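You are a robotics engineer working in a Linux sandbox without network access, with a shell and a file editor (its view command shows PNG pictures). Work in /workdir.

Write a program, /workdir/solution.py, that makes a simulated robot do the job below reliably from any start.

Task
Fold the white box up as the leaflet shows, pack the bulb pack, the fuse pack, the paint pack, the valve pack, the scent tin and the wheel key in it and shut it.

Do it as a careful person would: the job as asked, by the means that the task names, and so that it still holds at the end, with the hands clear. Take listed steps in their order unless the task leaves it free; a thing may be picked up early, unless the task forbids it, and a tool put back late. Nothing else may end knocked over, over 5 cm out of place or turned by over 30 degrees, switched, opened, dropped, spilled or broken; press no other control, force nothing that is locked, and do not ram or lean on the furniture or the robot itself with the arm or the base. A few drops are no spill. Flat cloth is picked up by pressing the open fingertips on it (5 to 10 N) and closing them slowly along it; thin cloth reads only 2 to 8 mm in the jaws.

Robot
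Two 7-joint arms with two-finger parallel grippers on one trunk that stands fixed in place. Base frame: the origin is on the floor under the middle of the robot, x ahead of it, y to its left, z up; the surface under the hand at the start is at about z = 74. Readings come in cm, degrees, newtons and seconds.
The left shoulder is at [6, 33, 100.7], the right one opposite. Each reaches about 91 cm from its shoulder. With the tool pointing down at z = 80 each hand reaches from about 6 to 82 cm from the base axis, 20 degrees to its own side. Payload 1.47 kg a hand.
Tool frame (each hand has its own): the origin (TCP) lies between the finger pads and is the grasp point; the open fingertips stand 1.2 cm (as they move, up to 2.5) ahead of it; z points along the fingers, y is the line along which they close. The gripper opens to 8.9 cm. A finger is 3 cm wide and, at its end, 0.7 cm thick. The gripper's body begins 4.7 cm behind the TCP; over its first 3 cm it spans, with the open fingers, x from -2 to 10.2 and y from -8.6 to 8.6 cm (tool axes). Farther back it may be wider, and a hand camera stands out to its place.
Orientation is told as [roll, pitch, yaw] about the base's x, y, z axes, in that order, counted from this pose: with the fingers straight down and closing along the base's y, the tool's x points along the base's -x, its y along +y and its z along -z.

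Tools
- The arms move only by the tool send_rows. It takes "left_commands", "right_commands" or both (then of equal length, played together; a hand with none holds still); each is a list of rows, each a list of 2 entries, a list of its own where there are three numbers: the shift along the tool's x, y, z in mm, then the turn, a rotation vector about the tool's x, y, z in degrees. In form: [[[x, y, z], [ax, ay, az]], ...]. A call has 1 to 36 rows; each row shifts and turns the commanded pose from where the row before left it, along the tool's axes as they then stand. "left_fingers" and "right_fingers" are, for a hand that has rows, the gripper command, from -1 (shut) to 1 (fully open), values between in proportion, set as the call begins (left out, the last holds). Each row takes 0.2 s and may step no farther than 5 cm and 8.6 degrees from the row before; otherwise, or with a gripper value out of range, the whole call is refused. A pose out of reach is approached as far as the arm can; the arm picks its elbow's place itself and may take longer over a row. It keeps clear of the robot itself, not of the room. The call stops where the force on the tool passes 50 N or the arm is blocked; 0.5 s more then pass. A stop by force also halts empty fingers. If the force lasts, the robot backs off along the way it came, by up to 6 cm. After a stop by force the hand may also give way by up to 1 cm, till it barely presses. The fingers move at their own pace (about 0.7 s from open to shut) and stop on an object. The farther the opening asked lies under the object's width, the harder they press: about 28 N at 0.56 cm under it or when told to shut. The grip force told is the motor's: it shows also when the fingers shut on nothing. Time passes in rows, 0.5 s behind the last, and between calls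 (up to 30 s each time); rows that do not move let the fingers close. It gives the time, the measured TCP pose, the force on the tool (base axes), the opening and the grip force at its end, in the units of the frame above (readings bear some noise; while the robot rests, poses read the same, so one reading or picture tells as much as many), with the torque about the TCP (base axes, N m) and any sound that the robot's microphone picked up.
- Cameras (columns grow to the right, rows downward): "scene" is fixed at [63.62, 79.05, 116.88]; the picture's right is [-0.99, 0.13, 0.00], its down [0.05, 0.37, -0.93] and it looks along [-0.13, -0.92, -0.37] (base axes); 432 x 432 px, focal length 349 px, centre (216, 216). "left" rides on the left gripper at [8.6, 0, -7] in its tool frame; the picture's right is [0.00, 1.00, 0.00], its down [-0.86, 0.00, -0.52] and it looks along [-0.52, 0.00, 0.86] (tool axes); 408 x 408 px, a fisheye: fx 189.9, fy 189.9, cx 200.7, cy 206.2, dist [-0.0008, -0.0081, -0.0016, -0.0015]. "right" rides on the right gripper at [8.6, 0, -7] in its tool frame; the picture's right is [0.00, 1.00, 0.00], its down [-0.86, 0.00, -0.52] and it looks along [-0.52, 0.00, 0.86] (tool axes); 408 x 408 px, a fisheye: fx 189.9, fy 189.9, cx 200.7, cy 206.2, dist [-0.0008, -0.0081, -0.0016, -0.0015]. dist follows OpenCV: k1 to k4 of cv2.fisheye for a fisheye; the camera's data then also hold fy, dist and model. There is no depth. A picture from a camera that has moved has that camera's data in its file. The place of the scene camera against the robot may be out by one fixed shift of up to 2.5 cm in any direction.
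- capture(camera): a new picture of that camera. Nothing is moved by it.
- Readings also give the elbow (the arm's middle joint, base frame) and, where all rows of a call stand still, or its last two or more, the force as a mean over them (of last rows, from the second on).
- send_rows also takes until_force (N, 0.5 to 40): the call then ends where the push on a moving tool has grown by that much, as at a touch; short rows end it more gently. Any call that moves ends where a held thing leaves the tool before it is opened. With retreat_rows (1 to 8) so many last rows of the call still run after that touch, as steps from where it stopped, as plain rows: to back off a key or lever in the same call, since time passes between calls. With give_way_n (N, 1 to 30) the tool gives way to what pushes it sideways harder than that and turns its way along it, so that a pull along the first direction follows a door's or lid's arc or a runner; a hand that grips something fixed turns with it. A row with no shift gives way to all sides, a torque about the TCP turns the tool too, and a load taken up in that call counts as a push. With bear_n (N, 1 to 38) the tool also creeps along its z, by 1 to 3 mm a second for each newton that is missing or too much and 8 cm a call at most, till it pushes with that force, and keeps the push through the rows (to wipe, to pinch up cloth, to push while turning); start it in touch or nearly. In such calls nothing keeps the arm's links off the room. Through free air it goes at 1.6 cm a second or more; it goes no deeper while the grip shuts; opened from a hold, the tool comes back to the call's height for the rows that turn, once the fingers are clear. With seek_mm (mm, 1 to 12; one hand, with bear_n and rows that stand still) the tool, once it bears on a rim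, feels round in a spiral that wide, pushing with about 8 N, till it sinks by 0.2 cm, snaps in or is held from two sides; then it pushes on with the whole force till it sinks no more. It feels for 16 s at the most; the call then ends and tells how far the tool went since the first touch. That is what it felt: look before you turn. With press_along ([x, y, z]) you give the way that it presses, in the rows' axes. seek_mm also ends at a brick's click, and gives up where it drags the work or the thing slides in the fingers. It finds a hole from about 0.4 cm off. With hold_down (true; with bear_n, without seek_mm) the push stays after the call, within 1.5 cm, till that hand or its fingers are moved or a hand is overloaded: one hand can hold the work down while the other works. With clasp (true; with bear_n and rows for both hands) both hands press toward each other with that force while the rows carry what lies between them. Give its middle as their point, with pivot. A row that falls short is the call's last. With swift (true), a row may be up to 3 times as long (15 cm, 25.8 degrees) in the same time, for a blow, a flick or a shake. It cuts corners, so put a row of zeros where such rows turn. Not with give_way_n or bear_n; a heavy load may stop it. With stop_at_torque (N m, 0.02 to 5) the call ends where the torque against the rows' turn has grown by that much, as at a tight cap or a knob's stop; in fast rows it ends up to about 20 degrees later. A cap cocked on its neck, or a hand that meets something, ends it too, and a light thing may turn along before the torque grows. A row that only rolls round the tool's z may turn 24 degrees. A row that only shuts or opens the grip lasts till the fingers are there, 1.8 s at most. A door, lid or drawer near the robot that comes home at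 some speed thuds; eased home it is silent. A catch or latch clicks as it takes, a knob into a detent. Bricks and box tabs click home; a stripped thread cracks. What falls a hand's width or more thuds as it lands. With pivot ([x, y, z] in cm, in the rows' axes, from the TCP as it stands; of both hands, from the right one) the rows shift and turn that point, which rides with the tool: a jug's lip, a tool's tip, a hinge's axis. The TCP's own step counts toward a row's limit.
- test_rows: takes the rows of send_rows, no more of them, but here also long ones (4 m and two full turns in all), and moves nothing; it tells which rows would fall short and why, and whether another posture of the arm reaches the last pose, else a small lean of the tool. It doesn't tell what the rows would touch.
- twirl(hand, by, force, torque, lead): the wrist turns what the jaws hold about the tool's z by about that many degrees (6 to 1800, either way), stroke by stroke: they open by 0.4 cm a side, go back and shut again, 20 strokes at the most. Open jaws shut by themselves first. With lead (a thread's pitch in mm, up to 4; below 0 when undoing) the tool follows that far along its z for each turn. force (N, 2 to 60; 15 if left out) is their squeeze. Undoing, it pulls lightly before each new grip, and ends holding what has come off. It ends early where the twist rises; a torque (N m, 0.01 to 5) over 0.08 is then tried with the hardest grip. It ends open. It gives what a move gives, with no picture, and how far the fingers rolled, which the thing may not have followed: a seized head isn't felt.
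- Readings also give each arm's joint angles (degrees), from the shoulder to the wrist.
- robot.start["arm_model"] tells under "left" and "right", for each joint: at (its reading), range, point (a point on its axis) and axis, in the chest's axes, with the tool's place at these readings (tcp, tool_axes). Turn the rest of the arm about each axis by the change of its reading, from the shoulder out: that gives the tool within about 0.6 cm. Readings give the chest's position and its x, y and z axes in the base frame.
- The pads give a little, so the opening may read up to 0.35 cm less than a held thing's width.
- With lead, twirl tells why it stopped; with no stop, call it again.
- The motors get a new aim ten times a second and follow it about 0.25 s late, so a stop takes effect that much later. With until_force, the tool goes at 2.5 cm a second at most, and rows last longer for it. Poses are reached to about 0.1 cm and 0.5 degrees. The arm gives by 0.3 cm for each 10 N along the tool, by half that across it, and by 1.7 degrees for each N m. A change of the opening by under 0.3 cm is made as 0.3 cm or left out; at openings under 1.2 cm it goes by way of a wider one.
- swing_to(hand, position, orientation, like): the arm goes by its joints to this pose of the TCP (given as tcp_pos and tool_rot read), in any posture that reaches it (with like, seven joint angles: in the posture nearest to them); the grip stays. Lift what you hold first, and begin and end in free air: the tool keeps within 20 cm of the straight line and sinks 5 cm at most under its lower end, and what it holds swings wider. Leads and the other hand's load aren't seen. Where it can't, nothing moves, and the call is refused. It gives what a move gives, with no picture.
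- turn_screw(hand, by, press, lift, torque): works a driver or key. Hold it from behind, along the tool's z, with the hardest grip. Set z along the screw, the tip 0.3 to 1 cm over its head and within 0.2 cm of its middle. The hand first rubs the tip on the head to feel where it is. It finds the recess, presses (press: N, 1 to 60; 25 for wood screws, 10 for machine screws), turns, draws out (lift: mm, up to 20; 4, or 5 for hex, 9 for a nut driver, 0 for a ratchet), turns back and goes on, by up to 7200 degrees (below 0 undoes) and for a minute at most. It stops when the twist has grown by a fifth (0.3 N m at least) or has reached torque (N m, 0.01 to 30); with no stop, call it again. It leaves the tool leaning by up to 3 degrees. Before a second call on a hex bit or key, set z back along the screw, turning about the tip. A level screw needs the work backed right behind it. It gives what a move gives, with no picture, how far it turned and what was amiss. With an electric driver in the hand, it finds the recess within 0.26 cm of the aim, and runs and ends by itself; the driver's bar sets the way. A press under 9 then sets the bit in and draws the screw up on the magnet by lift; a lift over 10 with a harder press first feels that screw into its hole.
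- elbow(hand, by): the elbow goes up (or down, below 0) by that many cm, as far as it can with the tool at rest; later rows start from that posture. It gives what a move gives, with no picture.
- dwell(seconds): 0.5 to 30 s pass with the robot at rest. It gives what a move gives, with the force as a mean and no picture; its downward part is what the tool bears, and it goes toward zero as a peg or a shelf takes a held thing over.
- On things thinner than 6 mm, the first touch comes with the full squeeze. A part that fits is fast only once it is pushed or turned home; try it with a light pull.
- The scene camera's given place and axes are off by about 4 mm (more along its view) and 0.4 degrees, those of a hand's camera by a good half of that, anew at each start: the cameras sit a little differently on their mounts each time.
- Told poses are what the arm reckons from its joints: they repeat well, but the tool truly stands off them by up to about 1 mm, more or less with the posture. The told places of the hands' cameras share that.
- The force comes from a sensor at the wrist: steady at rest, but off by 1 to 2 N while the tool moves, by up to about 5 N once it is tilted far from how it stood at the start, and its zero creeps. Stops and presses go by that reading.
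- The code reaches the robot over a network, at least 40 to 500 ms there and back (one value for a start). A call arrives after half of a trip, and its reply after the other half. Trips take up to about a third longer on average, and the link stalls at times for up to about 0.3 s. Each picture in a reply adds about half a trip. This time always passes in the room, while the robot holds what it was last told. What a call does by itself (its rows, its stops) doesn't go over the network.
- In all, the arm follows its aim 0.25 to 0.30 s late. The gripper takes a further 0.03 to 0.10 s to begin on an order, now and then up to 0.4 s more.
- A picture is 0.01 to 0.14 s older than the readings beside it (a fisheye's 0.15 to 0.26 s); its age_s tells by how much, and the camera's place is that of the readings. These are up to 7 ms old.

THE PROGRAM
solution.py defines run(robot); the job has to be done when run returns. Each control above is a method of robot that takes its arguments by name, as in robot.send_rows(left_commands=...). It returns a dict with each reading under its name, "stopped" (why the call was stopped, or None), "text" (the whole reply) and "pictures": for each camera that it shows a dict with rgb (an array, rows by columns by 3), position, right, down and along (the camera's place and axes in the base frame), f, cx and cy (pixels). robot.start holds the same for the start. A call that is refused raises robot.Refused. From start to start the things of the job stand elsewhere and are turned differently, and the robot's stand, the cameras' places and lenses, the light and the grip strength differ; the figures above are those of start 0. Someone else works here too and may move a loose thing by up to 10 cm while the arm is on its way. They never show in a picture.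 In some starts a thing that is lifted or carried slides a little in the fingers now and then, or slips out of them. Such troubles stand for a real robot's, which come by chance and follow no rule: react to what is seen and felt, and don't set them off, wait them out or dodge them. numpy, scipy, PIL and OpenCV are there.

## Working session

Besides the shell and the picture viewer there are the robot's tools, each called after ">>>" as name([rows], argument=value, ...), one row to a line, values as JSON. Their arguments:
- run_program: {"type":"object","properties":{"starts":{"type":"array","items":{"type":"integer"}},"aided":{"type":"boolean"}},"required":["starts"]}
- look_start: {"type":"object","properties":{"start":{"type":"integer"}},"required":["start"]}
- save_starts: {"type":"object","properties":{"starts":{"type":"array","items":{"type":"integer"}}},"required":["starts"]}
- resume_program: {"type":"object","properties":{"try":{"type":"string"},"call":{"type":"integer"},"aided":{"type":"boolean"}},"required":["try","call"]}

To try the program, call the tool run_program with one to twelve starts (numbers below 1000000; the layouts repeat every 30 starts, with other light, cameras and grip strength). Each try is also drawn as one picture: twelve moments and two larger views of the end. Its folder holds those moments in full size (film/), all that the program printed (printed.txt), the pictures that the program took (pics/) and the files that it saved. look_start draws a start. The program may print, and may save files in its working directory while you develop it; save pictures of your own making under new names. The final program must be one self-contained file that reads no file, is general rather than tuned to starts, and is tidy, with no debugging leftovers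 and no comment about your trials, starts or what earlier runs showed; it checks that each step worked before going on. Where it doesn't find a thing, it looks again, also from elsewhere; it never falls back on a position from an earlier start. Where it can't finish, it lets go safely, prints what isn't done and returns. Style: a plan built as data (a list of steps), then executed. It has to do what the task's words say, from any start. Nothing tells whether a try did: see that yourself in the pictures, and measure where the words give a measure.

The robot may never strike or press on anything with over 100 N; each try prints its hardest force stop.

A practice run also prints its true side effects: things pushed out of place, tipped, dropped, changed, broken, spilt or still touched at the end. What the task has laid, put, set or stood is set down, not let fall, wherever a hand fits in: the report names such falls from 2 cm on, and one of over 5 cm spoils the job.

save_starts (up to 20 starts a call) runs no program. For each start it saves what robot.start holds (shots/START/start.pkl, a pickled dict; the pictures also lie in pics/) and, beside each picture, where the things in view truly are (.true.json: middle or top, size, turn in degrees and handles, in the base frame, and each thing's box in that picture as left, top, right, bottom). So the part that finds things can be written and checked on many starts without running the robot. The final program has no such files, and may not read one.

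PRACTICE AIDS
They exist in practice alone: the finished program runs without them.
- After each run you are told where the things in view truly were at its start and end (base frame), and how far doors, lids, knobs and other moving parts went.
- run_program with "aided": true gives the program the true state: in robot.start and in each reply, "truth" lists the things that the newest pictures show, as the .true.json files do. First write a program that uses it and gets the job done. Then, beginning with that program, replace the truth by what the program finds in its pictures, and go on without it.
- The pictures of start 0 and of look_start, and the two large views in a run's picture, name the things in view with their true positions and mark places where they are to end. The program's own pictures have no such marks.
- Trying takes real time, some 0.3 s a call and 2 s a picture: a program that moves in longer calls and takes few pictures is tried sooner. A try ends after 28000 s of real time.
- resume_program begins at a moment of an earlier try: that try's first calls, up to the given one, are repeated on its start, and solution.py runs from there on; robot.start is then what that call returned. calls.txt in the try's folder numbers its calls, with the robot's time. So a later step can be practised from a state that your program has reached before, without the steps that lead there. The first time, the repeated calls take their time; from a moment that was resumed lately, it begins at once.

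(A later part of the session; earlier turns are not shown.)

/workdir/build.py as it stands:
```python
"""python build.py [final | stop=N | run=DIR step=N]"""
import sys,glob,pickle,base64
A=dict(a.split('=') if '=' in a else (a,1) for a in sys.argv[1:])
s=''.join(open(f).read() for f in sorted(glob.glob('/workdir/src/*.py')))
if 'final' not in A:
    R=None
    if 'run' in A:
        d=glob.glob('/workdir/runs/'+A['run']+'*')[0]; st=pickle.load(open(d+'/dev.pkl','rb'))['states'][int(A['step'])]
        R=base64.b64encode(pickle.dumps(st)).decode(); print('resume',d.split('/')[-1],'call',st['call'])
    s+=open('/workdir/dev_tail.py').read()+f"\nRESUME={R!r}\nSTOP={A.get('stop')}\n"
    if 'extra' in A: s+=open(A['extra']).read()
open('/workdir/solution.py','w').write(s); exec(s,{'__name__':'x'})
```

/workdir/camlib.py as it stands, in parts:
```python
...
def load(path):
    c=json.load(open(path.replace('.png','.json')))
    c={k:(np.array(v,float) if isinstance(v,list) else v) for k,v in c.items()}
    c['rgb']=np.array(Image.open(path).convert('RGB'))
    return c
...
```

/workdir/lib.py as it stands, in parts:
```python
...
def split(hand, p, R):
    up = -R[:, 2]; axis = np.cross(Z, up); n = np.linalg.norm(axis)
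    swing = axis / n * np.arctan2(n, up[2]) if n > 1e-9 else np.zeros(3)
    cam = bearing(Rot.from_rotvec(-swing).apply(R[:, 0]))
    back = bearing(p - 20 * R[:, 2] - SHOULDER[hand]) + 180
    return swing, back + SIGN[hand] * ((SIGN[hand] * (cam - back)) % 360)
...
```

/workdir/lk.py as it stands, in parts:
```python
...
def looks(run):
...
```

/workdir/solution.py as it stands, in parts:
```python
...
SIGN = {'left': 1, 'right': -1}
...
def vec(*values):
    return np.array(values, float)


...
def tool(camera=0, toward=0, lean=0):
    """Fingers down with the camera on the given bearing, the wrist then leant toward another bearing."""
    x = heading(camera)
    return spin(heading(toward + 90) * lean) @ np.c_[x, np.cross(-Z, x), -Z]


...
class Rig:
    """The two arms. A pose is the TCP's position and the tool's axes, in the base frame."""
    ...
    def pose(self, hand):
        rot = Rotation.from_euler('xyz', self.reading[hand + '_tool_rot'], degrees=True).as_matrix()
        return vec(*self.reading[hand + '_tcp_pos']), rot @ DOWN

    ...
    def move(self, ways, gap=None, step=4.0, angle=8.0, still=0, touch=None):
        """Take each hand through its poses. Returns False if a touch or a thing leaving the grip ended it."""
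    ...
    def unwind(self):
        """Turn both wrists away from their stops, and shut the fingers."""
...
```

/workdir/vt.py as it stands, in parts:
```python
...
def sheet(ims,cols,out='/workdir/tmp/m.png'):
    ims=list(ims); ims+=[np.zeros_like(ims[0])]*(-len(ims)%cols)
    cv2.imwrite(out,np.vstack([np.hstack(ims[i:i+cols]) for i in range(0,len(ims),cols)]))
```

```bash
cd /workdir && ls runs | tail -12 && cat runs/049_start21/notes.txt && echo ---- && cat runs/049_start28/notes.txt && echo ---- && cat runs/049_start14/notes.txt && echo --- && cat runs/049_start0/notes.txt; echo; cat runs/050*/notes.txt
```

```text
046_start1
046_start14
046_start28
047_start1
047_start14
047_start28
048_start14
049_start0
049_start14
049_start21
049_start28
050_start14
[0 c7 t14] find the box and the (17.0 7.7 273.3) 
[1 c31 t66] make room for the fo (17.0 7.7 273.3) 
[2 c46 t97] lay the blank along  ag0.95 (6.2 8.9 269.8) 
[2 c52 t109] true up the cameras (6.1 9.0 270.0) 
[3 c64 t145] start the far side ag0.92 (6.2 8.9 270.1) fS=7
[3 c77 t184] start the far side ag0.92 (5.9 8.8 270.5) fS=13
[3 c94 t240] fold the far side up ag0.85 (5.8 8.8 270.5) fS=83
[4 c109 t292] fold the near side u ag0.75 (5.8 8.9 270.8) nS=82/80
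[5 c125 t340] turn the back ears i ag0.74 (5.8 8.9 271.0) fS=79 fBE=83 nS=76/75 nBE=86
[6 c141 t383] turn the front ears  ag0.80 (5.8 8.8 270.9) fFE=77 nFE=78/79
[7 c154 t423] crease the top of th ag0.75 (6.0 8.6 272.5) WT=53/56
[8 c168 t452] lay the blank along  ag0.74 (6.0 9.1 270.1) 
[8 c181 t489] raise the front wall ag0.80 (6.0 9.0 270.9) FW=44/44 WT=52/51
  !! 190 stopped in row 3 (left hand): the held thing left the tool; the commanded pose is now the measured one
  !! 194 stopped in row 3 (left hand): the held thing left the tool; the commanded pose is now the measured one
  !! 198 stopped in row 3 (left hand): the held thing left the tool; the commanded pose is now the measured one
  !! 203 stopped in row 2 (left hand): the held thing left the tool; the commanded pose is now the measured one
[9 c214 t554] roll the front wall  ag0.73 (6.1 8.2 270.7) FW=90/90 WT=90/78 IW=90/101 fS=90 fFE=90 nS=90/89 nFE=90/90
  !! 217 heard: click, click
[10 c226 t577] lock the front wall ag0.80 (6.3 8.0 270.6) WT=90/90 IW=90/89 fFE=90/90 nBE=83/83
[11 c238 t613] start the far wing ag0.80 (6.3 8.0 271.1) fW=20
[11 c255 t664] fold the far wing in ag0.79 (6.2 8.2 271.0) fW=89
[12 c268 t690] lay the blank along  ag0.78 (5.9 9.2 270.3) 
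[12 c286 t738] fold the near wing i ag0.77 (5.9 9.4 270.2) nW=91
[13 c301 t778] fold the flap in ag0.77 (6.2 9.6 269.7) FL=56 nW=87
[14 c314 t811] start the back wall ag0.76 (6.1 9.6 269.6) BW=20 FL=56/59 nW=90/90
[14 c327 t853] raise the back wall ag0.78 (6.1 9.6 269.5) BW=42
[15 c336 t873] pull the box onto th ag0.79 (11.5 9.1 -90.1) 
[16 c363 t940] pack the bulb pack ag0.79 (11.5 9.1 -90.0)  in:b
[17 c391 t1012] pack the fuse pack ag0.80 (11.5 9.1 -90.1)  in:b,f
[18 c407 t1054] pack the paint pack ag0.83 (11.5 9.1 -90.1)  in:b,f,p
[19 c422 t1094] pack the valve pack ag0.83 (11.6 9.1 -90.1)  in:b,f,p,v
[20 c449 t1157] pack the scent tin ag0.83 (11.5 9.1 -90.1)  in:b,f,p,v,s
[21 c464 t1194] pack the wheel key ag0.83 (11.5 9.1 -90.2)  in:b,f,p,v,s,w
[22 c489 t1256] shut the lid ag0.95 (11.6 9.1 -90.3) BW=88 LID=92/94 FL=56/86 nBE=84/90 in:b,f,p,v,s,w
ALL DONE
----
[0 c7 t12] find the box and the (16.3 -12.1 95.5) ERR[-0.07  0.34] 0.5 tilt0 
[1 c31 t58] make room for the fo (16.3 -12.1 95.5) ERR[-0.07  0.34] 0.5 tilt0 
[2 c46 t85] lay the blank along  ag0.89 (6.3 -8.9 92.1) ERR[-0.13  0.29] 0.1 tilt0 
[2 c58 t107] lay the blank along  ag0.89 (6.0 -9.1 89.9) ERR[-0.15  0.24] 0.9 tilt0 
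[2 c64 t116] true up the cameras (6.0 -9.3 89.6) 
[3 c76 t149] start the far side ag0.86 (6.1 -9.3 89.3) fS=7
[3 c89 t184] start the far side ag0.90 (6.1 -9.4 89.7) fS=14
[3 c106 t235] fold the far side up ag0.79 (5.9 -9.2 89.8) fS=83
[4 c122 t285] fold the near side u ag0.75 (6.0 -9.2 89.6) nS=82/82
[5 c138 t328] turn the back ears i ag0.78 (5.9 -9.3 89.6) fS=79 fBE=80 nS=77/77 nBE=80
[6 c154 t367] turn the front ears  ag0.81 (5.9 -9.2 89.6) fFE=75 nFE=79/76
[7 c167 t403] crease the top of th ag0.80 (6.0 -9.1 88.9) WT=56/56
[8 c180 t437] raise the front wall ag0.81 (5.9 -9.0 88.5) FW=44/43 WT=55/52
  !! 189 stopped in row 3 (right hand): the held thing left the tool; the commanded pose is now the measured one
  !! 195 stopped in row 2 (right hand): the held thing left the tool; the commanded pose is now the measured one
[9 c216 t502] roll the front wall  ag0.78 (6.1 -8.6 88.6) FW=51/51 WT=99/58 IW=0/46 fS=84 nS=82/82 nFE=79/81
  !! 225 stopped in row 3 (right hand): the held thing left the tool; the commanded pose is now the measured one
  !! 229 stopped in row 3 (right hand): the held thing left the tool; the commanded pose is now the measured one
  !! 233 stopped in row 3 (right hand): the held thing left the tool; the commanded pose is now the measured one
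[9 c250 t559] roll the front wall  ag0.75 (6.2 -8.0 88.6) FW=89/90 WT=63/76 IW=0/103 fS=89 fFE=83 nS=90/88 nFE=86/90
[9 c270 t596] roll the front wall  ag0.75 (6.2 -7.3 88.7) WT=90/79 IW=90/100 fFE=90 nFE=90/90
  !! 274 heard: click, click
[10 c282 t614] lock the front wall ag0.62 (6.5 -7.0 88.8) WT=90/90 IW=90/90 fFE=90/90 nBE=79/83
[11 c294 t635] lay the blank along  ag0.61 (6.1 -9.1 89.8) 
[11 c306 t667] start the far wing ag0.61 (6.1 -9.1 89.4) fW=19
[11 c323 t712] fold the far wing in ag0.63 (6.0 -9.2 89.6) fW=90
[12 c341 t756] fold the near wing i ag0.60 (6.0 -9.2 89.5) nW=88
[13 c356 t790] fold the flap in ag0.57 (6.0 -9.5 89.8) FL=54
[14 c369 t821] start the back wall ag0.57 (6.0 -9.6 89.7) BW=18 FL=56/57 nW=88/89
[14 c382 t858] raise the back wall ag0.58 (5.9 -9.6 89.8) BW=41 fBE=85 nBE=83/85
[15 c391 t874] pull the box onto th ag0.62 (11.5 -9.2 90.0) 
[16 c406 t908] pack the bulb pack ag0.64 (11.5 -9.2 90.0)  in:b
[17 c433 t962] pack the fuse pack ag0.65 (11.5 -9.1 90.0)  in:b,f
[18 c448 t996] pack the paint pack ag0.68 (11.6 -9.1 90.0)  in:b,f,p
[19 c463 t1033] pack the valve pack ag0.68 (11.5 -9.1 90.0)  in:b,f,p,v
  !! 471 left hand out of reach, approached as far as the arm can: row 17 (row 17: joint 1 at its end (1 is at the shoulder); short by 1.4 cm and 1.0 degrees)
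  TROUBLE at 471: a pose is out of reach
[20 c487 t1075] pack the scent tin ag0.69 (11.6 -9.1 90.0) fW=92/91 nW=84 in:b,f,p,v
  !! 495 left hand out of reach, approached as far as the arm can: row 17 (row 17: joint 1 at its end (1 is at the shoulder); short by 1.8 cm and 1.0 degrees)
  TROUBLE at 495: a pose is out of reach
[20 c511 t1116] pack the scent tin ag0.68 (11.6 -9.1 90.0)  in:b,f,p,v
  !! 519 left hand out of reach, approached as far as the arm can: row 17 (row 17: joint 1 at its end (1 is at the shoulder); short by 1.5 cm and 0.0 degrees)
  TROUBLE at 519: a pose is out of reach
[20 c535 t1159] pack the scent tin ag0.70 (11.6 -9.1 90.0)  in:b,f,p,v
  !! 543 left hand out of reach, approached as far as the arm can: row 17 (row 17: joint 1 at its end (1 is at the shoulder); short by 1.5 cm and 1.0 degrees)
  TROUBLE at 543: a pose is out of reach
[20 c559 t1200] pack the scent tin ag0.69 (11.6 -9.1 90.0)  in:b,f,p,v
FAILED at 20 pack the scent tin
----
[0 c7 t12] find the box and the (18.9 5.0 268.3) ERR[-0.04 -0.32] 0.3 tilt0 
[1 c31 t56] make room for the fo (18.9 5.0 268.3) ERR[-0.04 -0.32] 0.3 tilt0 
[2 c44 t82] lay the blank along  ag0.91 (6.6 9.2 268.6) 
[2 c58 t104] lay the blank along  ag0.89 (6.4 8.9 269.6) ERR[-0.11 -0.23] -0.4 tilt0 
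[2 c64 t114] true up the cameras (6.4 9.1 269.5) 
[3 c76 t146] start the far side ag0.88 (6.6 9.1 269.2) fS=8
[3 c89 t168] lay the blank along  ag0.94 (6.1 8.9 269.6) 
[3 c102 t203] start the far side ag0.93 (5.9 9.0 269.7) 
[3 c115 t238] start the far side ag0.90 (5.7 8.8 270.0) 
[3 c128 t273] start the far side ag0.88 (5.4 8.6 270.8) fS=15
[3 c144 t324] fold the far side up ag0.82 (5.4 8.7 270.8) fS=82
[4 c158 t347] lay the blank along  ag0.85 (6.3 9.1 270.0) 
[4 c175 t396] fold the near side u ag0.75 (6.3 9.1 270.2) nS=82/81
[5 c190 t438] turn the back ears i ag0.75 (6.4 9.0 270.2) fBE=84 nS=77/76 nBE=88
[6 c206 t478] turn the front ears  ag0.78 (6.4 9.0 270.2) fS=78 fFE=77 nFE=76/77
[7 c219 t514] crease the top of th ag0.75 (6.5 8.7 271.0) WT=54/56
[8 c234 t540] lay the blank along  ag0.76 (6.0 9.0 270.0) 
[8 c247 t572] raise the front wall ag0.79 (6.1 8.9 270.2) FW=51/50 WT=50/50
  !! 259 stopped in row 2 (left hand): the held thing left the tool; the commanded pose is now the measured one
  !! 262 stopped in row 2 (left hand): the held thing left the tool; the commanded pose is now the measured one
[9 c272 t615] roll the front wall  ag0.76 (6.1 8.2 270.0) FW=90/90 WT=90/78 IW=90/101 fS=90 fFE=90 nS=90/89 nFE=90/90
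  !! 275 heard: click, click
[10 c284 t635] lock the front wall ag0.79 (6.3 7.9 270.0) WT=90/90 IW=90/89 fFE=90/90 nBE=85/84
  !! 289 left hand out of reach, approached as far as the arm can: row 1 (row 1: joint 1 at its end (1 is at the shoulder); short by 0.8 cm and 4.0 degrees)
  TROUBLE at 289: a pose is out of reach
[11 c294 t652] start the far wing ag0.81 (6.3 8.0 269.9) fW=27
[11 c310 t694] fold the far wing in ag0.82 (6.2 8.2 269.8) fW=13
[11 c327 t745] fold the far wing in ag0.80 (6.2 8.3 269.8) 
  !! 332 left hand out of reach, approached as far as the arm can: row 2 (row 2: joint 1 at its end (1 is at the shoulder); short by 1.4 cm and 7.0 degrees)
  TROUBLE at 332: a pose is out of reach
[11 c337 t762] start the far wing ag0.81 (6.2 8.3 269.7) fW=17
[11 c354 t822] fold the far wing in ag0.81 (6.2 8.4 269.7) fW=12
  !! 360 left hand out of reach, approached as far as the arm can: row 2 (row 2: joint 1 at its end (1 is at the shoulder); short by 1.5 cm and 7.0 degrees)
  TROUBLE at 360: a pose is out of reach
[11 c365 t841] start the far wing ag0.81 (6.2 8.4 269.5) 
[11 c383 t903] fold the far wing in ag0.81 (6.2 8.6 269.4) fW=27
FAILED at 11 fold the far wing in
---
[0 c7 t13] find the box and the (20.3 -8.8 425.3) 
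[1 c67 t130] make room for the fo (20.3 -8.8 425.3) 
[2 c82 t160] lay the blank along  ag0.94 (6.1 -8.8 445.7) 
[2 c95 t184] lay the blank along  ag0.94 (6.1 -9.1 448.7) 
[2 c101 t194] true up the cameras (6.1 -9.1 448.6) 
[3 c113 t216] lay the blank along  ag0.94 (6.1 -8.9 449.8) 
[3 c125 t249] start the far side ag0.92 (6.2 -8.9 450.1) fS=6
[3 c138 t286] start the far side ag0.90 (6.5 -9.0 450.6) fS=14
[3 c155 t339] fold the far side up ag0.83 (6.5 -8.9 450.7) fS=84
[4 c170 t388] fold the near side u ag0.76 (6.5 -9.0 450.5) nS=84/83
[5 c185 t434] turn the back ears i ag0.83 (6.5 -9.0 450.5) fS=78 fBE=81 nS=79/79 nBE=80
[6 c201 t477] turn the front ears  ag0.84 (6.5 -9.0 450.4) fFE=76 nFE=77/78
[7 c214 t514] crease the top of th ag0.83 (6.7 -8.8 449.1) WT=56/56
[8 c227 t540] lay the blank along  ag0.83 (5.9 -9.0 449.9) 
  !! 234 stopped in row 6 (right hand): the force on the tool passed its limit at 50 N (the readings are from after the stop); the commanded pose is now the measured one
  TROUBLE at 234: the arm was stopped: stopped in row 6 (right hand): the force on the tool passed its limit at 50 N (the readings are from after the stop); the commanded pose is now the measured one
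[8 c239 t564] raise the front wall ag0.83 (5.9 -8.9 449.9) 
[8 c252 t607] raise the front wall ag0.85 (5.9 -8.8 449.4) FW=51/50 WT=51/52 fFE=72 nFE=72/78
[9 c273 t646] roll the front wall  ag0.79 (5.8 -8.1 449.6) FW=89/90 WT=59/78 IW=0/100 fS=89 fFE=76 nS=91/89 nFE=68/90
  !! 284 heard: click, click
[9 c293 t684] roll the front wall  ag0.79 (5.8 -7.5 450.1) fFE=83 nFE=71/90
[9 c313 t722] roll the front wall  ag0.79 (5.7 -6.8 450.1) WT=57/82 IW=0/97
[9 c333 t759] roll the front wall  ag0.79 (5.6 -6.2 450.1) WT=61/82
FAILED at 9 roll the front wall over the ears

  !! 5 left hand out of reach, approached as far as the arm can: row 1 (row 1: joint 1 at its end (1 is at the shoulder); short by 1.2 cm and 6.0 degrees)
  TROUBLE at 5: a pose is out of reach
  !! 11 left hand out of reach, approached as far as the arm can: row 1
[11 c11 t654] start the far wing ag0.79 (6.3 7.9 269.8) FW=90/89 WT=90/90 IW=90/89 fS=90/89 fFE=90/90 fBE=81 nS=90/89 nFE=90/90 nBE=85/84
[11 c22 t685] start the far wing ag0.79 (6.2 8.0 270.5) fW=17
[11 c39 t729] fold the far wing in ag0.80 (6.1 8.2 270.2) fW=90
  !! 57 right hand out of reach, approached as far as the arm can: row 1
[12 c57 t773] fold the near wing i ag0.80 (6.1 8.3 270.3) nW=116
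[13 c72 t806] fold the flap in ag0.77 (6.3 8.4 269.7) FL=59
ALL DONE
```

```bash
cd /workdir && cat vt.py lk.py && cut -c1-330 runs/050*/log.txt | sed 's/ F\[[^]]*\]//g; s/ g[0-9.]*\/[0-9.]*//g' | head -90
```

```text
import json,pickle,time
for f in ('a_geometry','b_box','c_vision','d_things'): exec(open(f'/workdir/src/{f}.py').read())
from PIL import Image
np.set_printoptions(precision=2,suppress=True,linewidth=200)
def shot(path,gap=0,mount=np.zeros(6)):
    c=json.load(open(path.replace('.png','.json'))); c['rgb']=np.array(Image.open(path).convert('RGB'))
    return Shot('left' if 'left' in path else 'right',c,gap,mount)
def overlay(s,box,k=2):
    im=cv2.resize(np.uint8(s.rgb*(0.6+0.4*s.usable[...,None])),None,fx=k,fy=k,interpolation=cv2.INTER_CUBIC)[...,::-1].copy()
    if box is not None:
        i,f,uv,n=outline_in(s,box); st=edge_matches(s,box,1.5)[4]
        for p,q in zip(uv,st): cv2.circle(im,tuple(np.int32(np.round((p*k+(k-1)/2)*4))),4,(0,200,0) if q>0.45 else (0,0,255),-1,cv2.LINE_AA,2)
    return im
def sheet(ims,cols,out='/workdir/tmp/m.png'):
    ims=list(ims); ims+=[np.zeros_like(ims[0])]*(-len(ims)%cols)
    cv2.imwrite(out,np.vstack([np.hstack(ims[i:i+cols]) for i in range(0,len(ims),cols)]))
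exec(open('/workdir/vt.py').read())
import glob,re
def looks(run):
    d=glob.glob('/workdir/runs/'+run+'*')[0]; D=pickle.load(open(d+'/dev.pkl','rb'))
    caps=[int(l.split()[0]) for l in open(d+'/log.txt') if ' capture ' in l]
    pics=sorted([f for f in glob.glob(d+'/pics/*.png') if not f.split('/')[-1].startswith('000_')],key=lambda f:int(f.split('/')[-1].split('_')[0]))
    P=dict(zip(caps,pics)) if len(caps)==len(pics) else dict(zip(caps,pics[-len(caps):]))
    for l in D['looks']:
        c=[k for k in caps if k<=l['call']]
        l['pics']=[P[k] for k in (c[-2:] if 'caps' not in l else l['caps'])]
        l['shots']=lambda l=l:[shot(p,0,l['mounts']['left' if 'left' in p.split('/')[-1] else 'right']) for p in l['pics']]
    return D['looks'],P
--- 11 start the far wing #0
1 t=638 l* p[20.86, -12.08, 90.53] | r p[28.79, -18.63, 99.97]  ## send_rows lJ[175, -41, -91, 118, -45, 68, 104] E[26, 29, 123]  rJ[155, 59, -141, 144, 33, 88, -4] E[-14, -20, 119]
2 t=641 l p[20.89, -12.04, 90.52] | r* p[49.45, -14.1, 82.93]  ## send_rows lJ[175, -41, -91, 118, -45, 68, 104] E[26, 29, 123]  rJ[148, -22, -123, 125, -26, 45, 43] E[20, -36, 127]
3 t=644 l p[20.89, -12.03, 90.52] | r* p[49.52, -14.14, 76.73] stopped in row 2 (right hand): the force on the tool changed by as much as was asked; the commanded pose now lies on the row's line, as far along as the tool got ## send_rows lJ[175, -41, -91, 118, -45, 68, 104
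4 t=646 l p[20.87, -12.03, 90.53] | r* p[49.5, -14.14, 76.69]  ## send_rows lJ[175, -41, -91, 118, -45, 68, 104] E[26, 29, 123]  rJ[155, -31, -131, 126, -38, 39, 51] E[24, -37, 124]
5 t=646 l* p[20.73, -11.99, 90.3] | r p[49.5, -14.14, 76.69] left hand out of reach, approached as far as the arm can: row 1 (row 1: joint 1 at its end (1 is at the shoulder); short by 1.2 cm and 6.0 degrees) ## send_rows lJ[175, -40, -91, 119, -45, 68, 105] E[25, 29, 123
  !! 5 left hand out of reach, approached as far as the arm can: row 1 (row 1: joint 1 at its end (1 is at the shoulder); short by 1.2 cm and 6.0 degrees)
  TROUBLE at 5: a pose is out of reach
6 t=647 l* p[21.06, -12.06, 90.49] | r p[49.5, -14.14, 76.69]  ## send_rows lJ[175, -41, -91, 119, -45, 68, 104] E[26, 30, 123]  rJ[155, -31, -131, 126, -38, 39, 51] E[24, -37, 124]
7 t=649 l p[21.01, -12.07, 90.46] | r* p[49.43, -14.15, 84.7]  ## send_rows lJ[175, -41, -91, 119, -45, 68, 104] E[26, 30, 123]  rJ[144, -20, -119, 125, -25, 47, 42] E[19, -36, 127]
8 t=652 l* p[32.08, 9.93, 90.97] | r* p[32.93, -19.06, 99.96]  ## send_rows lJ[120, -58, -66, 142, -52, 78, 84] E[22, 51, 118]  rJ[154, 48, -140, 141, 29, 81, -2] E[-10, -22, 123]
9 capture {'camera': 'left'}
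10 capture {'camera': 'right'}
11 t=654 l p[32.07, 9.85, 90.96] | r p[32.92, -19.09, 99.95] left hand out of reach, approached as far as the arm can: row 1 ## elbow lJ[70, -22, -27, 146, -12, 54, 51] E[6, 40, 130]  rJ[154, 48, -140, 141, 29, 81, -2] E[-10, -22, 123]
  !! 11 left hand out of reach, approached as far as the arm can: row 1
[11 c11 t654] start the far wing ag0.79 (6.3 7.9 269.8) FW=90/89 WT=90/90 IW=90/89 fS=90/89 fFE=90/90 fBE=81 nS=90/89 nFE=90/90 nBE=85/84
--- 11 start the far wing #1
12 t=657 l* p[20.93, -12.07, 90.51] | r p[32.92, -19.08, 99.95]  ## send_rows lJ[81, 5, -10, 122, 1, 53, 71] E[8, 25, 129]  rJ[154, 48, -140, 141, 29, 81, -2] E[-10, -22, 123]
13 t=660 l p[20.96, -12.04, 90.52] | r* p[49.37, -14.09, 82.98]  ## send_rows lJ[81, 5, -10, 122, 1, 53, 71] E[8, 25, 129]  rJ[144, -24, -119, 125, -30, 46, 45] E[20, -38, 126]
14 t=663 l p[20.96, -12.04, 90.52] | r* p[49.39, -14.14, 76.72] stopped in row 2 (right hand): the force on the tool changed by as much as was asked; the commanded pose now lies on the row's line, as far along as the tool got ## send_rows lJ[81, 5, -10, 122, 1, 53, 71] E[8,
15 t=664 l p[20.94, -12.04, 90.53] | r* p[49.39, -14.13, 76.68]  ## send_rows lJ[81, 5, -10, 122, 1, 53, 71] E[8, 25, 129]  rJ[153, -32, -129, 126, -40, 39, 52] E[24, -38, 124]
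16 t=668 l* p[22.72, -12.09, 73.01] | r p[49.39, -14.12, 76.68]  ## send_rows lJ[88, 28, -11, 127, -54, 31, 127] E[8, 15, 124]  rJ[153, -32, -129, 126, -40, 39, 52] E[24, -38, 124]
17 t=675 l* p[32.25, -12.08, 92.32] | r p[49.47, -14.1, 76.78]  ## send_rows lJ[78, 7, -10, 122, -38, 47, 95] E[9, 25, 129]  rJ[153, -32, -129, 126, -40, 40, 52] E[24, -38, 124]
18 t=679 l* p[18.38, -12.03, 85.46] | r p[49.39, -14.06, 76.71]  ## send_rows lJ[90, 9, -5, 129, -42, 47, 116] E[6, 23, 129]  rJ[153, -32, -129, 126, -40, 39, 52] E[24, -38, 124]
19 t=682 l p[18.4, -12.07, 85.43] | r* p[49.38, -14.01, 78.28]  ## send_rows lJ[90, 9, -5, 129, -42, 48, 116] E[6, 23, 129]  rJ[150, -30, -126, 126, -38, 41, 50] E[23, -38, 124]
20 t=685 l* p[31.97, 9.92, 91.04] | r* p[32.95, -19.0, 99.99]  ## send_rows lJ[78, -24, -35, 146, -16, 55, 55] E[7, 41, 129]  rJ[76, -45, -37, 141, -26, 79, 53] E[5, -51, 124]
21 capture {'camera': 'left'}
22 capture {'camera': 'right'}
[11 c22 t685] start the far wing ag0.79 (6.2 8.0 270.5) fW=17
--- 11 fold the far wing in #0
23 t=688 l p[31.98, 9.93, 91.03] | r* p[54.03, -13.72, 88.37]  ## send_rows lJ[78, -24, -35, 146, -16, 55, 55] E[7, 41, 129]  rJ[138, -27, -114, 117, -20, 50, 33] E[21, -40, 126]
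24 t=692 l* p[35.97, -13.72, 83.27] | r p[53.99, -13.74, 88.37]  ## send_rows lJ[82, 19, -24, 126, 24, 18, 100] E[10, 19, 127]  rJ[138, -27, -114, 117, -20, 50, 33] E[21, -40, 126]
25 t=695 l* p[36.09, -13.81, 76.9] | r p[54.0, -13.74, 88.37] stopped in row 2 (left hand): the force on the tool changed by as much as was asked; the commanded pose now lies on the row's line, as far along as the tool got ## send_rows lJ[74, 28, -14, 125, 32, 9, 92] E[12,
26 t=697 l* p[36.0, -13.73, 76.75] | r p[53.98, -13.74, 88.38]  ## send_rows lJ[73, 28, -12, 126, 33, 7, 91] E[12, 16, 124]  rJ[138, -27, -114, 117, -20, 50, 33] E[21, -40, 126]
27 t=698 l* p[35.98, -13.71, 76.73] | r p[53.98, -13.74, 88.39]  ## send_rows lJ[73, 28, -12, 126, 34, 6, 91] E[12, 16, 124]  rJ[138, -27, -114, 117, -20, 50, 33] E[21, -40, 126]
28 t=699 l p[35.98, -13.71, 76.73] | r* p[52.69, -13.73, 77.0]  ## send_rows lJ[73, 28, -12, 126, 34, 6, 91] E[12, 16, 124]  rJ[148, -36, -129, 123, -34, 34, 41] E[25, -40, 122]
29 t=704 l p[35.97, -13.71, 76.73] | r* p[47.82, -13.77, 78.99]  ## send_rows lJ[73, 28, -12, 126, 34, 6, 91] E[12, 16, 124]  rJ[140, -29, -120, 133, -30, 32, 41] E[21, -40, 125]
30 t=705 l p[35.97, -13.71, 76.73] | r* p[47.48, -13.78, 78.8]  ## send_rows lJ[73, 28, -12, 126, 34, 6, 91] E[12, 16, 124]  rJ[140, -28, -120, 134, -30, 31, 41] E[21, -40, 125]
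31 t=706 l p[35.97, -13.71, 76.73] | r* p[47.17, -13.79, 78.54]  ## send_rows lJ[73, 28, -12, 126, 34, 6, 91] E[12, 16, 124]  rJ[140, -28, -120, 134, -30, 31, 41] E[21, -40, 125]
32 t=707 l p[35.97, -13.71, 76.73] | r* p[46.95, -13.79, 78.26]  ## send_rows lJ[73, 28, -12, 126, 34, 6, 91] E[12, 16, 124]  rJ[140, -28, -120, 135, -30, 30, 42] E[21, -40, 125]
33 t=708 l p[35.97, -13.71, 76.73] | r* p[46.69, -13.76, 77.86]  ## send_rows lJ[73, 28, -12, 126, 34, 6, 91] E[12, 16, 124]  rJ[141, -29, -121, 135, -31, 30, 42] E[22, -40, 125]
34 t=720 l p[35.97, -13.71, 76.73] | r p[46.67, -13.76, 77.81]  ## dwell lJ[73, 28, -12, 126, 34, 6, 91] E[12, 16, 124]  rJ[141, -29, -121, 135, -31, 30, 42] E[22, -40, 125]
35 t=723 l p[35.97, -13.71, 76.73] | r* p[51.79, -13.79, 86.39]  ## send_rows lJ[73, 28, -12, 126, 34, 6, 91] E[12, 16, 124]  rJ[135, -26, -112, 123, -22, 45, 35] E[20, -40, 126]
36 t=725 l* p[35.95, -13.73, 84.73] | r p[51.81, -13.74, 86.35]  ## send_rows lJ[85, 17, -26, 127, 22, 17, 102] E[10, 20, 127]  rJ[135, -26, -112, 123, -22, 45, 35] E[20, -40, 126]
37 t=729 l* p[31.71, 9.99, 90.96] | r* p[33.18, -19.01, 99.8]  ## send_rows lJ[81, -25, -38, 147, -18, 55, 57] E[8, 42, 129]  rJ[74, -44, -36, 141, -25, 78, 51] E[4, -50, 125]
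38 capture {'camera': 'left'}
39 capture {'camera': 'right'}
[11 c39 t729] fold the far wing in ag0.80 (6.1 8.2 270.2) fW=90
--- 12 fold the near wing in #0
40 t=732 l p[31.71, 10.01, 90.95] | r* p[19.15, -14.79, 85.18]  ## send_rows lJ[81, -26, -38, 147, -18, 55, 57] E[8, 42, 129]  rJ[88, -56, -12, 181, -48, 59, 109] E[6, -54, 122]
41 t=735 l* p[37.11, -12.11, 83.05] | r p[19.14, -14.8, 85.18]  ## send_rows lJ[87, 23, -37, 121, 59, 37, 6] E[10, 18, 126]  rJ[88, -56, -12, 181, -48, 59, 109] E[6, -54, 122]
42 t=739 l* p[37.11, -12.21, 76.73] | r p[19.14, -14.8, 85.18] stopped in row 2 (left hand): the force on the tool changed by as much as was asked; the commanded pose now lies on the row's line, as far along as the tool got ## send_rows lJ[83, 32, -32, 119, 72, 35, -4] E[11
43 t=740 l* p[37.06, -12.15, 76.52] | r p[19.12, -14.8, 85.19]  ## send_rows lJ[82, 31, -31, 120, 74, 33, -7] E[11, 14, 123]  rJ[88, -56, -12, 181, -48, 59, 109] E[6, -54, 122]
44 t=741 l* p[37.04, -12.14, 76.5] | r p[19.11, -14.8, 85.19]  ## send_rows lJ[82, 31, -31, 120, 75, 33, -8] E[11, 14, 123]  rJ[88, -56, -12, 181, -48, 59, 109] E[6, -54, 122]
45 t=743 l p[37.04, -12.14, 76.5] | r* p[21.34, -14.75, 73.21]  ## send_rows lJ[82, 31, -31, 120, 75, 33, -8] E[11, 14, 123]  rJ[121, -7, -63, 172, -102, 32, 156] E[10, -31, 130]
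46 t=748 l p[37.04, -12.14, 76.49] | r* p[26.47, -14.81, 77.69]  ## send_rows lJ[82, 31, -31, 120, 75, 33, -8] E[11, 14, 123]  rJ[104, -29, -61, 173, -97, 45, 129] E[13, -44, 128]
47 t=749 l p[37.04, -12.14, 76.49] | r* p[26.82, -14.79, 77.48]  ## send_rows lJ[82, 31, -31, 120, 75, 33, -8] E[11, 14, 123]  rJ[104, -28, -62, 173, -98, 44, 130] E[13, -43, 128]
48 t=750 l p[37.04, -12.14, 76.49] | r* p[27.06, -14.78, 77.27]  ## send_rows lJ[82, 31, -31, 120, 75, 33, -8] E[11, 14, 123]  rJ[105, -27, -63, 172, -99, 43, 130] E[13, -42, 128]
49 t=750 l p[37.04, -12.14, 76.49] | r* p[27.36, -14.76, 76.9]  ## send_rows lJ[82, 31, -31, 120, 75, 33, -8] E[11, 14, 123]  rJ[106, -25, -65, 172, -101, 41, 132] E[13, -42, 128]
50 t=751 l p[37.04, -12.14, 76.49] | r* p[27.42, -14.77, 76.83]  ## send_rows lJ[82, 31, -31, 120, 75, 33, -8] E[11, 14, 123]  rJ[106, -24, -66, 171, -101, 41, 132] E[13, -41, 128]
51 t=764 l p[37.05, -12.13, 76.49] | r p[27.43, -14.77, 76.83]  ## dwell lJ[82, 31, -31, 120, 75, 33, -8] E[11, 14, 123]  rJ[106, -24, -66, 171, -101, 41, 132] E[13, -41, 128]
52 t=767 l p[37.05, -12.13, 76.49] | r* p[22.65, -14.82, 85.02]  ## send_rows lJ[82, 31, -31, 120, 75, 33, -8] E[11, 14, 123]  rJ[99, -58, -37, 178, -69, 68, 112] E[13, -55, 120]
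53 t=768 l* p[37.0, -12.04, 84.45] | r p[22.75, -14.82, 85.08]  ## send_rows lJ[86, 20, -36, 123, 58, 35, 7] E[10, 19, 127]  rJ[99, -58, -37, 178, -69, 68, 112] E[13, -55, 120]
54 t=771 l* p[31.84, 10.27, 90.95] | r* p[32.8, -18.79, 99.8]  ## send_rows lJ[81, -26, -38, 147, -19, 56, 57] E[8, 42, 129]  rJ[102, -64, -49, 139, -43, 94, 72] E[15, -57, 116]
55 capture {'camera': 'left'}
56 capture {'camera': 'right'}
57 t=773 l p[31.84, 10.27, 90.94] | r p[32.8, -18.73, 99.81] right hand out of reach, approached as far as the arm can: row 1 ## elbow lJ[81, -26, -38, 147, -19, 56, 57] E[8, 42, 129]  rJ[52, -37, -20, 142, -12, 73, 40] E[-1, -45, 127]
  !! 57 right hand out of reach, approached as far as the arm can: row 1
[12 c57 t773] fold the near wing i ag0.80 (6.1 8.3 270.3) nW=116
--- 13 fold the flap in #0
58 t=776 l p[31.83, 10.24, 90.94] | r* p[29.12, -28.75, 85.54]  ## send_rows lJ[81, -26, -38, 147, -19, 56, 57] E[8, 42, 129]  rJ[35, -57, -65, 170, -19, 53, 1] E[-10, -50, 119]
59 t=778 l* p[36.61, -12.02, 82.96] | r p[29.12, -28.73, 85.5]  ## send_rows lJ[88, 22, -38, 122, 60, 37, 6] E[10, 18, 126]  rJ[35, -57, -65, 170, -19, 53, 1] E[-10, -50, 119]
60 t=782 l* p[36.73, -11.99, 76.75] | r p[29.11, -28.74, 85.5] stopped in row 2 (left hand): the force on the tool changed by as much as was asked; the commanded pose now lies on the row's line, as far along as the tool got ## send_rows lJ[84, 31, -33, 120, 72, 35, -5] E[1
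61 t=783 l* p[36.68, -11.97, 76.5] | r p[29.1, -28.73, 85.51]  ## send_rows lJ[83, 31, -32, 121, 75, 33, -8] E[11, 14, 124]  rJ[35, -57, -65, 170, -19, 53, 1] E[-10, -50, 119]
62 t=784 l* p[36.67, -11.95, 76.48] | r p[29.09, -28.73, 85.52]  ## send_rows lJ[83, 31, -32, 121, 76, 33, -9] E[11, 14, 123]  rJ[35, -57, -65, 170, -19, 53, 1] E[-10, -50, 119]
63 t=786 l p[36.67, -11.95, 76.48] | r* p[29.13, -27.34, 73.79]  ## send_rows lJ[83, 31, -32, 121, 76, 33, -9] E[11, 14, 123]  rJ[72, -38, -107, 171, -22, 19, -10] E[5, -53, 123]
64 t=790 l p[36.71, -11.87, 76.49] | r* p[29.09, -23.16, 78.1]  ## send_rows lJ[83, 31, -32, 121, 76, 33, -9] E[11, 15, 124]  rJ[61, -40, -86, 175, -20, 22, 1] E[2, -52, 123]
65 t=792 l p[36.71, -11.87, 76.49] | r* p[38.02, -26.88, 76.25]  ## send_rows lJ[83, 31, -32, 121, 76, 33, -9] E[11, 15, 124]  rJ[86, -41, -106, 157, -15, 25, -5] E[10, -54, 122]
66 t=797 l p[36.71, -11.87, 76.49] | r* p[38.02, -20.99, 78.43]  ## send_rows lJ[83, 31, -32, 121, 76, 33, -8] E[11, 15, 124]  rJ[91, -39, -98, 159, -12, 20, 3] E[12, -52, 123]
67 t=800 l p[36.71, -11.87, 76.49] | r p[38.02, -20.98, 78.42]  ## dwell lJ[83, 31, -32, 121, 76, 33, -8] E[11, 15, 124]  rJ[91, -39, -98, 159, -12, 20, 3] E[12, -52, 123]
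68 t=802 l p[36.71, -11.87, 76.49] | r* p[37.43, -27.75, 83.54]  ## send_rows lJ[83, 31, -32, 121, 76, 33, -9] E[11, 15, 124]  rJ[64, -43, -82, 157, -14, 39, 0] E[2, -53, 122]
69 t=804 l* p[36.6, -11.89, 84.48] | r p[37.52, -27.73, 83.53]  ## send_rows lJ[90, 20, -40, 124, 59, 35, 6] E[9, 19, 127]  rJ[65, -43, -82, 157, -14, 39, 0] E[2, -53, 122]
70 t=806 l* p[31.64, 10.17, 91.04] | r* p[32.79, -18.58, 99.75]  ## send_rows lJ[82, -26, -39, 146, -19, 56, 58] E[8, 43, 129]  rJ[57, -38, -23, 142, -14, 74, 42] E[0, -46, 127]
71 capture {'camera': 'left'}
72 capture {'camera': 'right'}
[13 c72 t806] fold the flap in ag0.77 (6.3 8.4 269.7) FL=59
```

```bash
cd /workdir && cat > tmp/x1.py <<'E'

def run(robot):
    rig = Rig(robot); rig.unwind()
    def show(tag):
        r = rig.reading
        print(tag, 't=%.0f' % r['t'], *[f"{h[0]} p{[round(q) for q in r[h+'_tcp_pos']]} J{[round(q) for q in r[h + '_joint angles']]} E{[round(q) for q in r[h + '_elbow']]}" for h in SIGN])
    def swing(hand, p, like):
        try:
            rig.reading = robot.swing_to(hand=hand, position=list(p), orientation=[0, 0, 180], like=like)
            print('   ', [l for l in rig.reading['text'].split('\n') if not l.startswith(('t:', 'left_', 'right_', 'chest', 'stops so far', 'left joints allow', 'right joints allow'))])
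        except robot.Refused as e: print('refused', e)
        rig.aim[hand] = rig.pose(hand)
    def both(x, y, z, cam=0):
        try: rig.move({h: [(vec(x, y * s, z), tool(cam * s))] for h, s in SIGN.items()})
        except Trouble as e: print(e, rig.reading['text'][-300:])
        show(f'{x},{y},{z}')
    show('start'); both(46, 22, 104)
    print(rig.reading['left_tool_rot'])
    for h, s in SIGN.items(): swing(h, (46, 22 * s, 104), [15, 0, 0, 120, 0, 60, 0]); show('swung')
    for p in ((60, 22, 90), (33, 19, 100), (60, 15, 90), (33, 19, 100), (60, 50, 90), (45, 14, 90), (33, 19, 100), (70, 50, 90), (40, 14, 90), (33, 19, 100), (42, 42, 101), (60, 15, 90), (33, 19, 100)): both(*p)
    for h, s in SIGN.items(): swing(h, (46, 22 * s, 104), [15, 0, 0, 120, 0, 60, 0]); show('swung')
E
python build.py final extra=tmp/x1.py; cat tmp/x1.py >> solution.py; python - <<'E'
import pickle,glob
s=pickle.load(open(glob.glob('/workdir/shots/*/start.pkl')[0],'rb'))
for h in ('left','right'):
    m=s['arm_model'][h]
    print(h, m if not isinstance(m,dict) else {k:v for k,v in m.items()})
E
```

```text
left {'at': [37.86, -20.93, -16.18, 128.56, -5.99, 71.79, -155.41], 'range': [[-175.0, 175.0], [-116.0, 118.0], [-175.0, 175.0], [-3.0, 181.0], [-175.0, 175.0], [-95.0, 178.0], [-175.0, 175.0]], 'point': [[6.0, 33.0, 0.0], [6.0, 33.0, 0.0], [-2.27, 39.42, 27.37], [2.35, 37.69, 29.17], [34.46, 23.89, 25.74], [34.46, 23.89, 25.74], [41.36, 20.73, 16.03]], 'axis': [[0.0, 0.0, -1.0], [0.6137, 0.7895, 0.0], [0.2821, -0.2193, -0.934], [0.3839, 0.918, -0.0996], [-0.8634, 0.3951, 0.3138], [0.416, 0.9094, -0.0004], [0.0014, -0.0002, 1.0]], 'slides': [False, False, False, False, False, False, False], 'tcp': [41.33, 20.73, 1.05], 'tool_axes': [[-1.0, 0.0, 0.0014], [0.0, 1.0, 0.0002], [-0.0014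, 0.0002, -1.0]]}
right {'at': [-78.72, 25.14, 97.78, 108.58, -25.61, 76.37, -153.47], 'range': [[-175.0, 175.0], [-116.0, 118.0], [-175.0, 175.0], [-3.0, 181.0], [-175.0, 175.0], [-95.0, 178.0], [-175.0, 175.0]], 'point': [[6.0, -33.0, 0.0], [6.0, -33.0, 0.0], [8.43, -45.21, 26.53], [13.41, -43.56, 26.83], [46.22, -31.11, 25.61], [46.22, -31.11, 25.61], [53.05, -27.73, 15.92]], 'axis': [[0.0, 0.0, 1.0], [0.9807, 0.1956, 0.0], [0.0831, -0.4166, 0.9053], [-0.3081, 0.8532, 0.4209], [0.8718, 0.4303, -0.2339], [-0.4424, 0.8968, 0.0008], [0.0013, 0.0015, -1.0]], 'slides': [False, False, False, False, False, False, False], 'tcp': [53.07, -27.71, 0.94], 'tool_axes': [[-1.0, 0.0048, -0.0013], [0.0048, 1.0, 0.0015], [0.0013, 0.0015, -1.0]]}
```

>>> run_program(starts=[0])

```text
start 0: the program ran to its end; ended at 55 s after 19 calls; force stops 0; side effects: none; picture: runs/051_start0/film.png
truly, at the start (base frame, cm): white box middle [56.6, -8.9, 74.1], turned -25.0 degrees; bulb pack middle [50.1, -35.8, 75.7], turned 9.0 degrees; white box inside top [56.7, -8.7, 74.3], turned -25.0 degrees; fuse pack middle [73.3, -42.0, 75.0], turned -138.0 degrees; paint pack middle [58.9, -40.0, 75.3], turned 77.0 degrees; valve pack middle [46.9, 16.1, 75.1], turned -67.0 degrees; scent tin middle [44.0, 29.5, 75.3], turned 1.0 degrees; wheel key middle [58.3, 26.6, 75.8], turned 89.0 degrees; white box inner wall middle [49.9, -23.4, 74.1], turned to 0.0 degrees (shut 90.0, open 0.0); white box wall top middle [51.0, -21.0, 74.1], turned to -0.0 degrees (shut 90.0, open 0.0); white box front wall middle [52.2, -18.5, 74.1], turned to -0.0 degrees (shut 90.0, open 0.0); white box left front ear middle [40.7, -13.4, 74.1], turned to -0.0 degrees (shut 90.0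, open 0.0); white box left back ear middle [49.6, 5.9, 74.1], turned to 0.0 degrees (shut 90.0, open 0.0); white box left lid wing middle [54.8, 15.0, 74.1], turned to 0.0 degrees (shut 90.0, open 0.0); white box right front ear middle [63.5, -23.9, 74.1], turned to -0.0 degrees (shut 90.0, open 0.0); white box left side middle [45.2, -3.6, 74.1], turned to 0.0 degrees (shut 90.0, open 0.0)
truly, at the end (base frame, cm): white box middle [56.6, -8.9, 74.1], turned -25.0 degrees; bulb pack middle [50.1, -35.8, 75.7], turned 9.0 degrees; white box inside top [56.7, -8.7, 74.3], turned -25.0 degrees; fuse pack middle [73.3, -42.0, 75.0], turned -138.0 degrees; paint pack middle [58.9, -40.0, 75.3], turned 77.0 degrees; valve pack middle [46.9, 16.1, 75.1], turned -67.0 degrees; scent tin middle [44.0, 29.5, 75.3], turned 1.0 degrees; wheel key middle [58.3, 26.6, 75.8], turned 89.0 degrees; white box inner wall middle [49.9, -23.4, 74.1], turned to 0.0 degrees (shut 90.0, open 0.0); white box wall top middle [51.0, -21.0, 74.1], turned to -0.0 degrees (shut 90.0, open 0.0); white box front wall middle [52.2, -18.5, 74.1], turned to -0.0 degrees (shut 90.0, open 0.0); white box left front ear middle [40.7, -13.4, 74.1], turned to -0.0 degrees (shut 90.0, open 0.0); white box left lid wing middle [54.8, 15.0, 74.1], turned to 0.0 degrees (shut 90.0, open 0.0); white box left back ear middle [49.6, 5.9, 74.1], turned to 0.0 degrees (shut 90.0, open 0.0); white box right front ear middle [63.5, -23.9, 74.1], turned to -0.0 degrees (shut 90.0, open 0.0); white box left side middle [45.2, -3.6, 74.1], turned to 0.0 degrees (shut 90.0, open 0.0)
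truly, parts that move: white box inner wall turns from 90 (shut) to 0 (open) degrees: 0 at the start, 0 to 0 on the way, 0 at the end; white box wall top turns from 90 (shut) to 0 (open) degrees: -0 at the start, -0 to -0 on the way, -0 at the end; white box front wall turns from 90 (shut) to 0 (open) degrees: -0 at the start, -0 to -0 on the way, -0 at the end; white box left front ear turns from 90 (shut) to 0 (open) degrees: -0 at the start, -0 to -0 on the way, -0 at the end; white box left back ear turns from 90 (shut) to 0 (open) degrees: 0 at the start, 0 to 0 on the way, 0 at the end; white box left lid wing turns from 90 (shut) to 0 (open) degrees: 0 at the start, 0 to 0 on the way, 0 at the end; white box right front ear turns from 90 (shut) to 0 (open) degrees: -0 at the start, -0 to -0 on the way, -0 at the end; white box left side turns from 90 (shut) to 0 (open) degrees: 0 at the start, 0 to 0 on the way, 0 at the end
, 74, 15] E[5, 33, 130] r p[46, -22, 104] J[57, -16, -37, 118, -10, 75, 24] E[6, -38, 130]
[-0.1, -0.1, 180.0]
    []
swung t=9 l p[46, 22, 104] J[7, -12, 7, 118, 2, 74, 14] E[5, 33, 130] r p[46, -22, 104] J[57, -16, -37, 118, -10, 75, 24] E[6, -38, 130]
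    []
swung t=11 l p[46, 22, 104] J[7, -12, 7, 118, 2, 74, 14] E[5, 33, 130] r p[46, -22, 104] J[7, -13, 8, 118, 2, 74, 14] E[5, -32, 130]
60,22,90 t=13 l p[60, 22, 90] J[6, 19, 6, 104, -2, 57, 13] E[20, 31, 127] r p[60, -22, 90] J[6, 19, 6, 104, -2, 57, 13] E[20, -31, 127]
33,19,100 t=16 l p[33, 19, 100] J[13, -35, 12, 142, 7, 72, 21] E[-7, 35, 128] r p[33, -19, 100] J[13, -35, 12, 142, 7, 72, 21] E[-7, -35, 128]
60,15,90 t=20 l p[60, 15, 90] J[9, 22, 10, 99, -4, 59, 22] E[22, 30, 126] r p[60, -15, 90] J[9, 23, 11, 99, -5, 59, 22] E[22, -30, 126]
33,19,100 t=23 l p[33, 19, 100] J[13, -35, 12, 142, 8, 72, 20] E[-7, 35, 128] r p[33, -19, 100] J[13, -35, 12, 142, 7, 73, 21] E[-7, -35, 128]
60,50,90 t=26 l p[60, 50, 90] J[-8, 22, -11, 100, 5, 59, -21] E[21, 36, 126] r p[60, -50, 90] J[-8, 22, -11, 100, 4, 58, -20] E[21, -36, 126]
45,14,90 t=30 l p[45, 14, 90] J[17, -2, 8, 131, 1, 51, 26] E[10, 31, 130] r p[45, -14, 90] J[17, -2, 9, 131, 0, 51, 26] E[10, -31, 130]
33,19,100 t=32 l p[33, 19, 100] J[19, -35, 7, 143, 5, 72, 23] E[-6, 36, 128] r p[33, -19, 100] J[19, -35, 7, 142, 4, 72, 24] E[-6, -36, 128]
70,50,90 t=36 l p[70, 50, 90] J[-7, 43, -12, 67, 9, 71, -19] E[29, 37, 119] r p[70, -50, 90] J[-7, 43, -12, 67, 8, 71, -19] E[29, -37, 119]
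40,14,90 t=40 l p[40, 14, 90] J[24, -10, 6, 140, 2, 50, 28] E[6, 32, 130] r p[40, -14, 90] J[23, -10, 6, 139, 1, 51, 29] E[6, -33, 130]
33,19,100 t=42 l p[33, 19, 100] J[25, -34, 2, 142, 1, 72, 26] E[-5, 38, 128] r p[33, -19, 100] J[25, -34, 2, 142, 1, 72, 27] E[-5, -38, 128]
42,42,101 t=45 l p[42, 42, 101] J[13, -23, -23, 130, -9, 71, -6] E[0, 36, 130] r p[42, -42, 101] J[13, -22, -23, 130, -9, 71, -5] E[0, -36, 130]
60,15,90 t=48 l p[60, 15, 90] J[26, 23, -8, 99, 4, 59, 16] E[21, 27, 126] r p[60, -15, 90] J[28, 23, -11, 99, 4, 59, 16] E[21, -26, 126]
33,19,100 t=51 l p[33, 19, 100] J[32, -34, -4, 142, -2, 72, 30] E[-4, 40, 128] r p[33, -19, 100] J[33, -34, -5, 142, -3, 72, 31] E[-4, -40, 128]
    []
swung t=52 l p[46, 22, 104] J[6, -12, 8, 118, 2, 75, 14] E[5, 32, 130] r p[33, -19, 100] J[33, -34, -5, 142, -3, 72, 31] E[-4, -40, 128]
    []
swung t=55 l p[46, 22, 104] J[6, -12, 8, 118, 2, 74, 14] E[5, 32, 130] r p[46, -22, 104] J[7, -13, 7, 118, 2, 74, 14] E[4, -32, 130]
```

```bash
cd /workdir && ls runs/046_start28 runs/049_start21 && cat runs/046_start28/notes.txt | tail -20; cat runs/046_start28/printed.txt | tail -5 | cut -c1-600; cat tmp/t12.py; cat > tmp/t13.py <<'E'
exec(open('/workdir/lk.py').read())
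ims=[]
for run in ('049_start21','049_start28'):
    L,P=looks(run)
    for l in [l for l in L if 16<=l['step']<=21][1:6:2]:
        s=l['shots']()[0]; ims.append(cv2.resize(np.uint8(s.rgb)[20:320,50:350,::-1],None,fx=1.6,fy=1.6))
sheet(ims,3)
E
python tmp/t13.py
```

```text
runs/046_start28:
calls.txt
dev.pkl
film
film.png
log.txt
notes.txt
pics
printed.txt
solution.py

runs/049_start21:
calls.txt
dev.pkl
film
film.png
log.txt
notes.txt
pics
printed.txt
solution.py
[0 c7 t12] find the box and the thing (16.4 -12.1 95.5) err[-0.07  0.33] 0.5 tilt0 
  !! 15 stopped in row 4 (left hand): the held thing left the tool; the commanded pose is now the measured one
  TROUBLE at 15: a thing slipped out of the fingers
  !! 16 stopped in row 8 (left hand): the force on the tool passed its limit at 50 N (the readings are from after the stop); the commanded pose is now the measured one
[1 c22 t37] make room for the folding (16.4 -12.1 95.5) err[-0.07  0.33] 0.5 tilt0 
  !! 30 stopped in row 5 (left hand): the held thing left the tool; the commanded pose is now the measured one
  TROUBLE at 30: a thing slipped out of the fingers
[1 c38 t63] make room for the folding (16.4 -12.1 95.5) err[-0.07  0.33] 0.5 tilt0 
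[1 c50 t87] make room for the folding (16.4 -12.1 95.5) err[-0.07  0.33] 0.5 tilt0 
[2 c63 t112] lay the blank along the ta ag0.87 (9.4 -9.1 97.2) err[-0.1   0.32] 0.2 tilt0 
[2 c74 t134] lay the blank along the ta ag0.87 (9.0 -8.8 97.3) err[-0.18  0.34] 0.3 tilt0 
[2 c85 t156] lay the blank along the ta ag0.85 (8.7 -8.8 96.8) err[-0.13  0.3 ] 0.8 tilt0 
[2 c96 t178] lay the blank along the ta ag0.86 (8.6 -8.7 96.7) err[-0.13  0.28] 0.7 tilt0 
FAILED at 2 lay the blank along the table's edge
FAILED at 2 lay the blank along the table's edge t=178 troubles 2
exec(open('/workdir/vt.py').read())
for f in ['004_left','007_left','012_left','016_right','020_right','024_right','037_left','041_right','053_right','057_right']:
    x=shot(f'runs/046_start1/pics/{f}.png',0 if f<'01' else 5.2)
    print(f,find_thing([x],'wheel key',46.1,lambda p:46<p[0]<100 and abs(p[1])<68))
```

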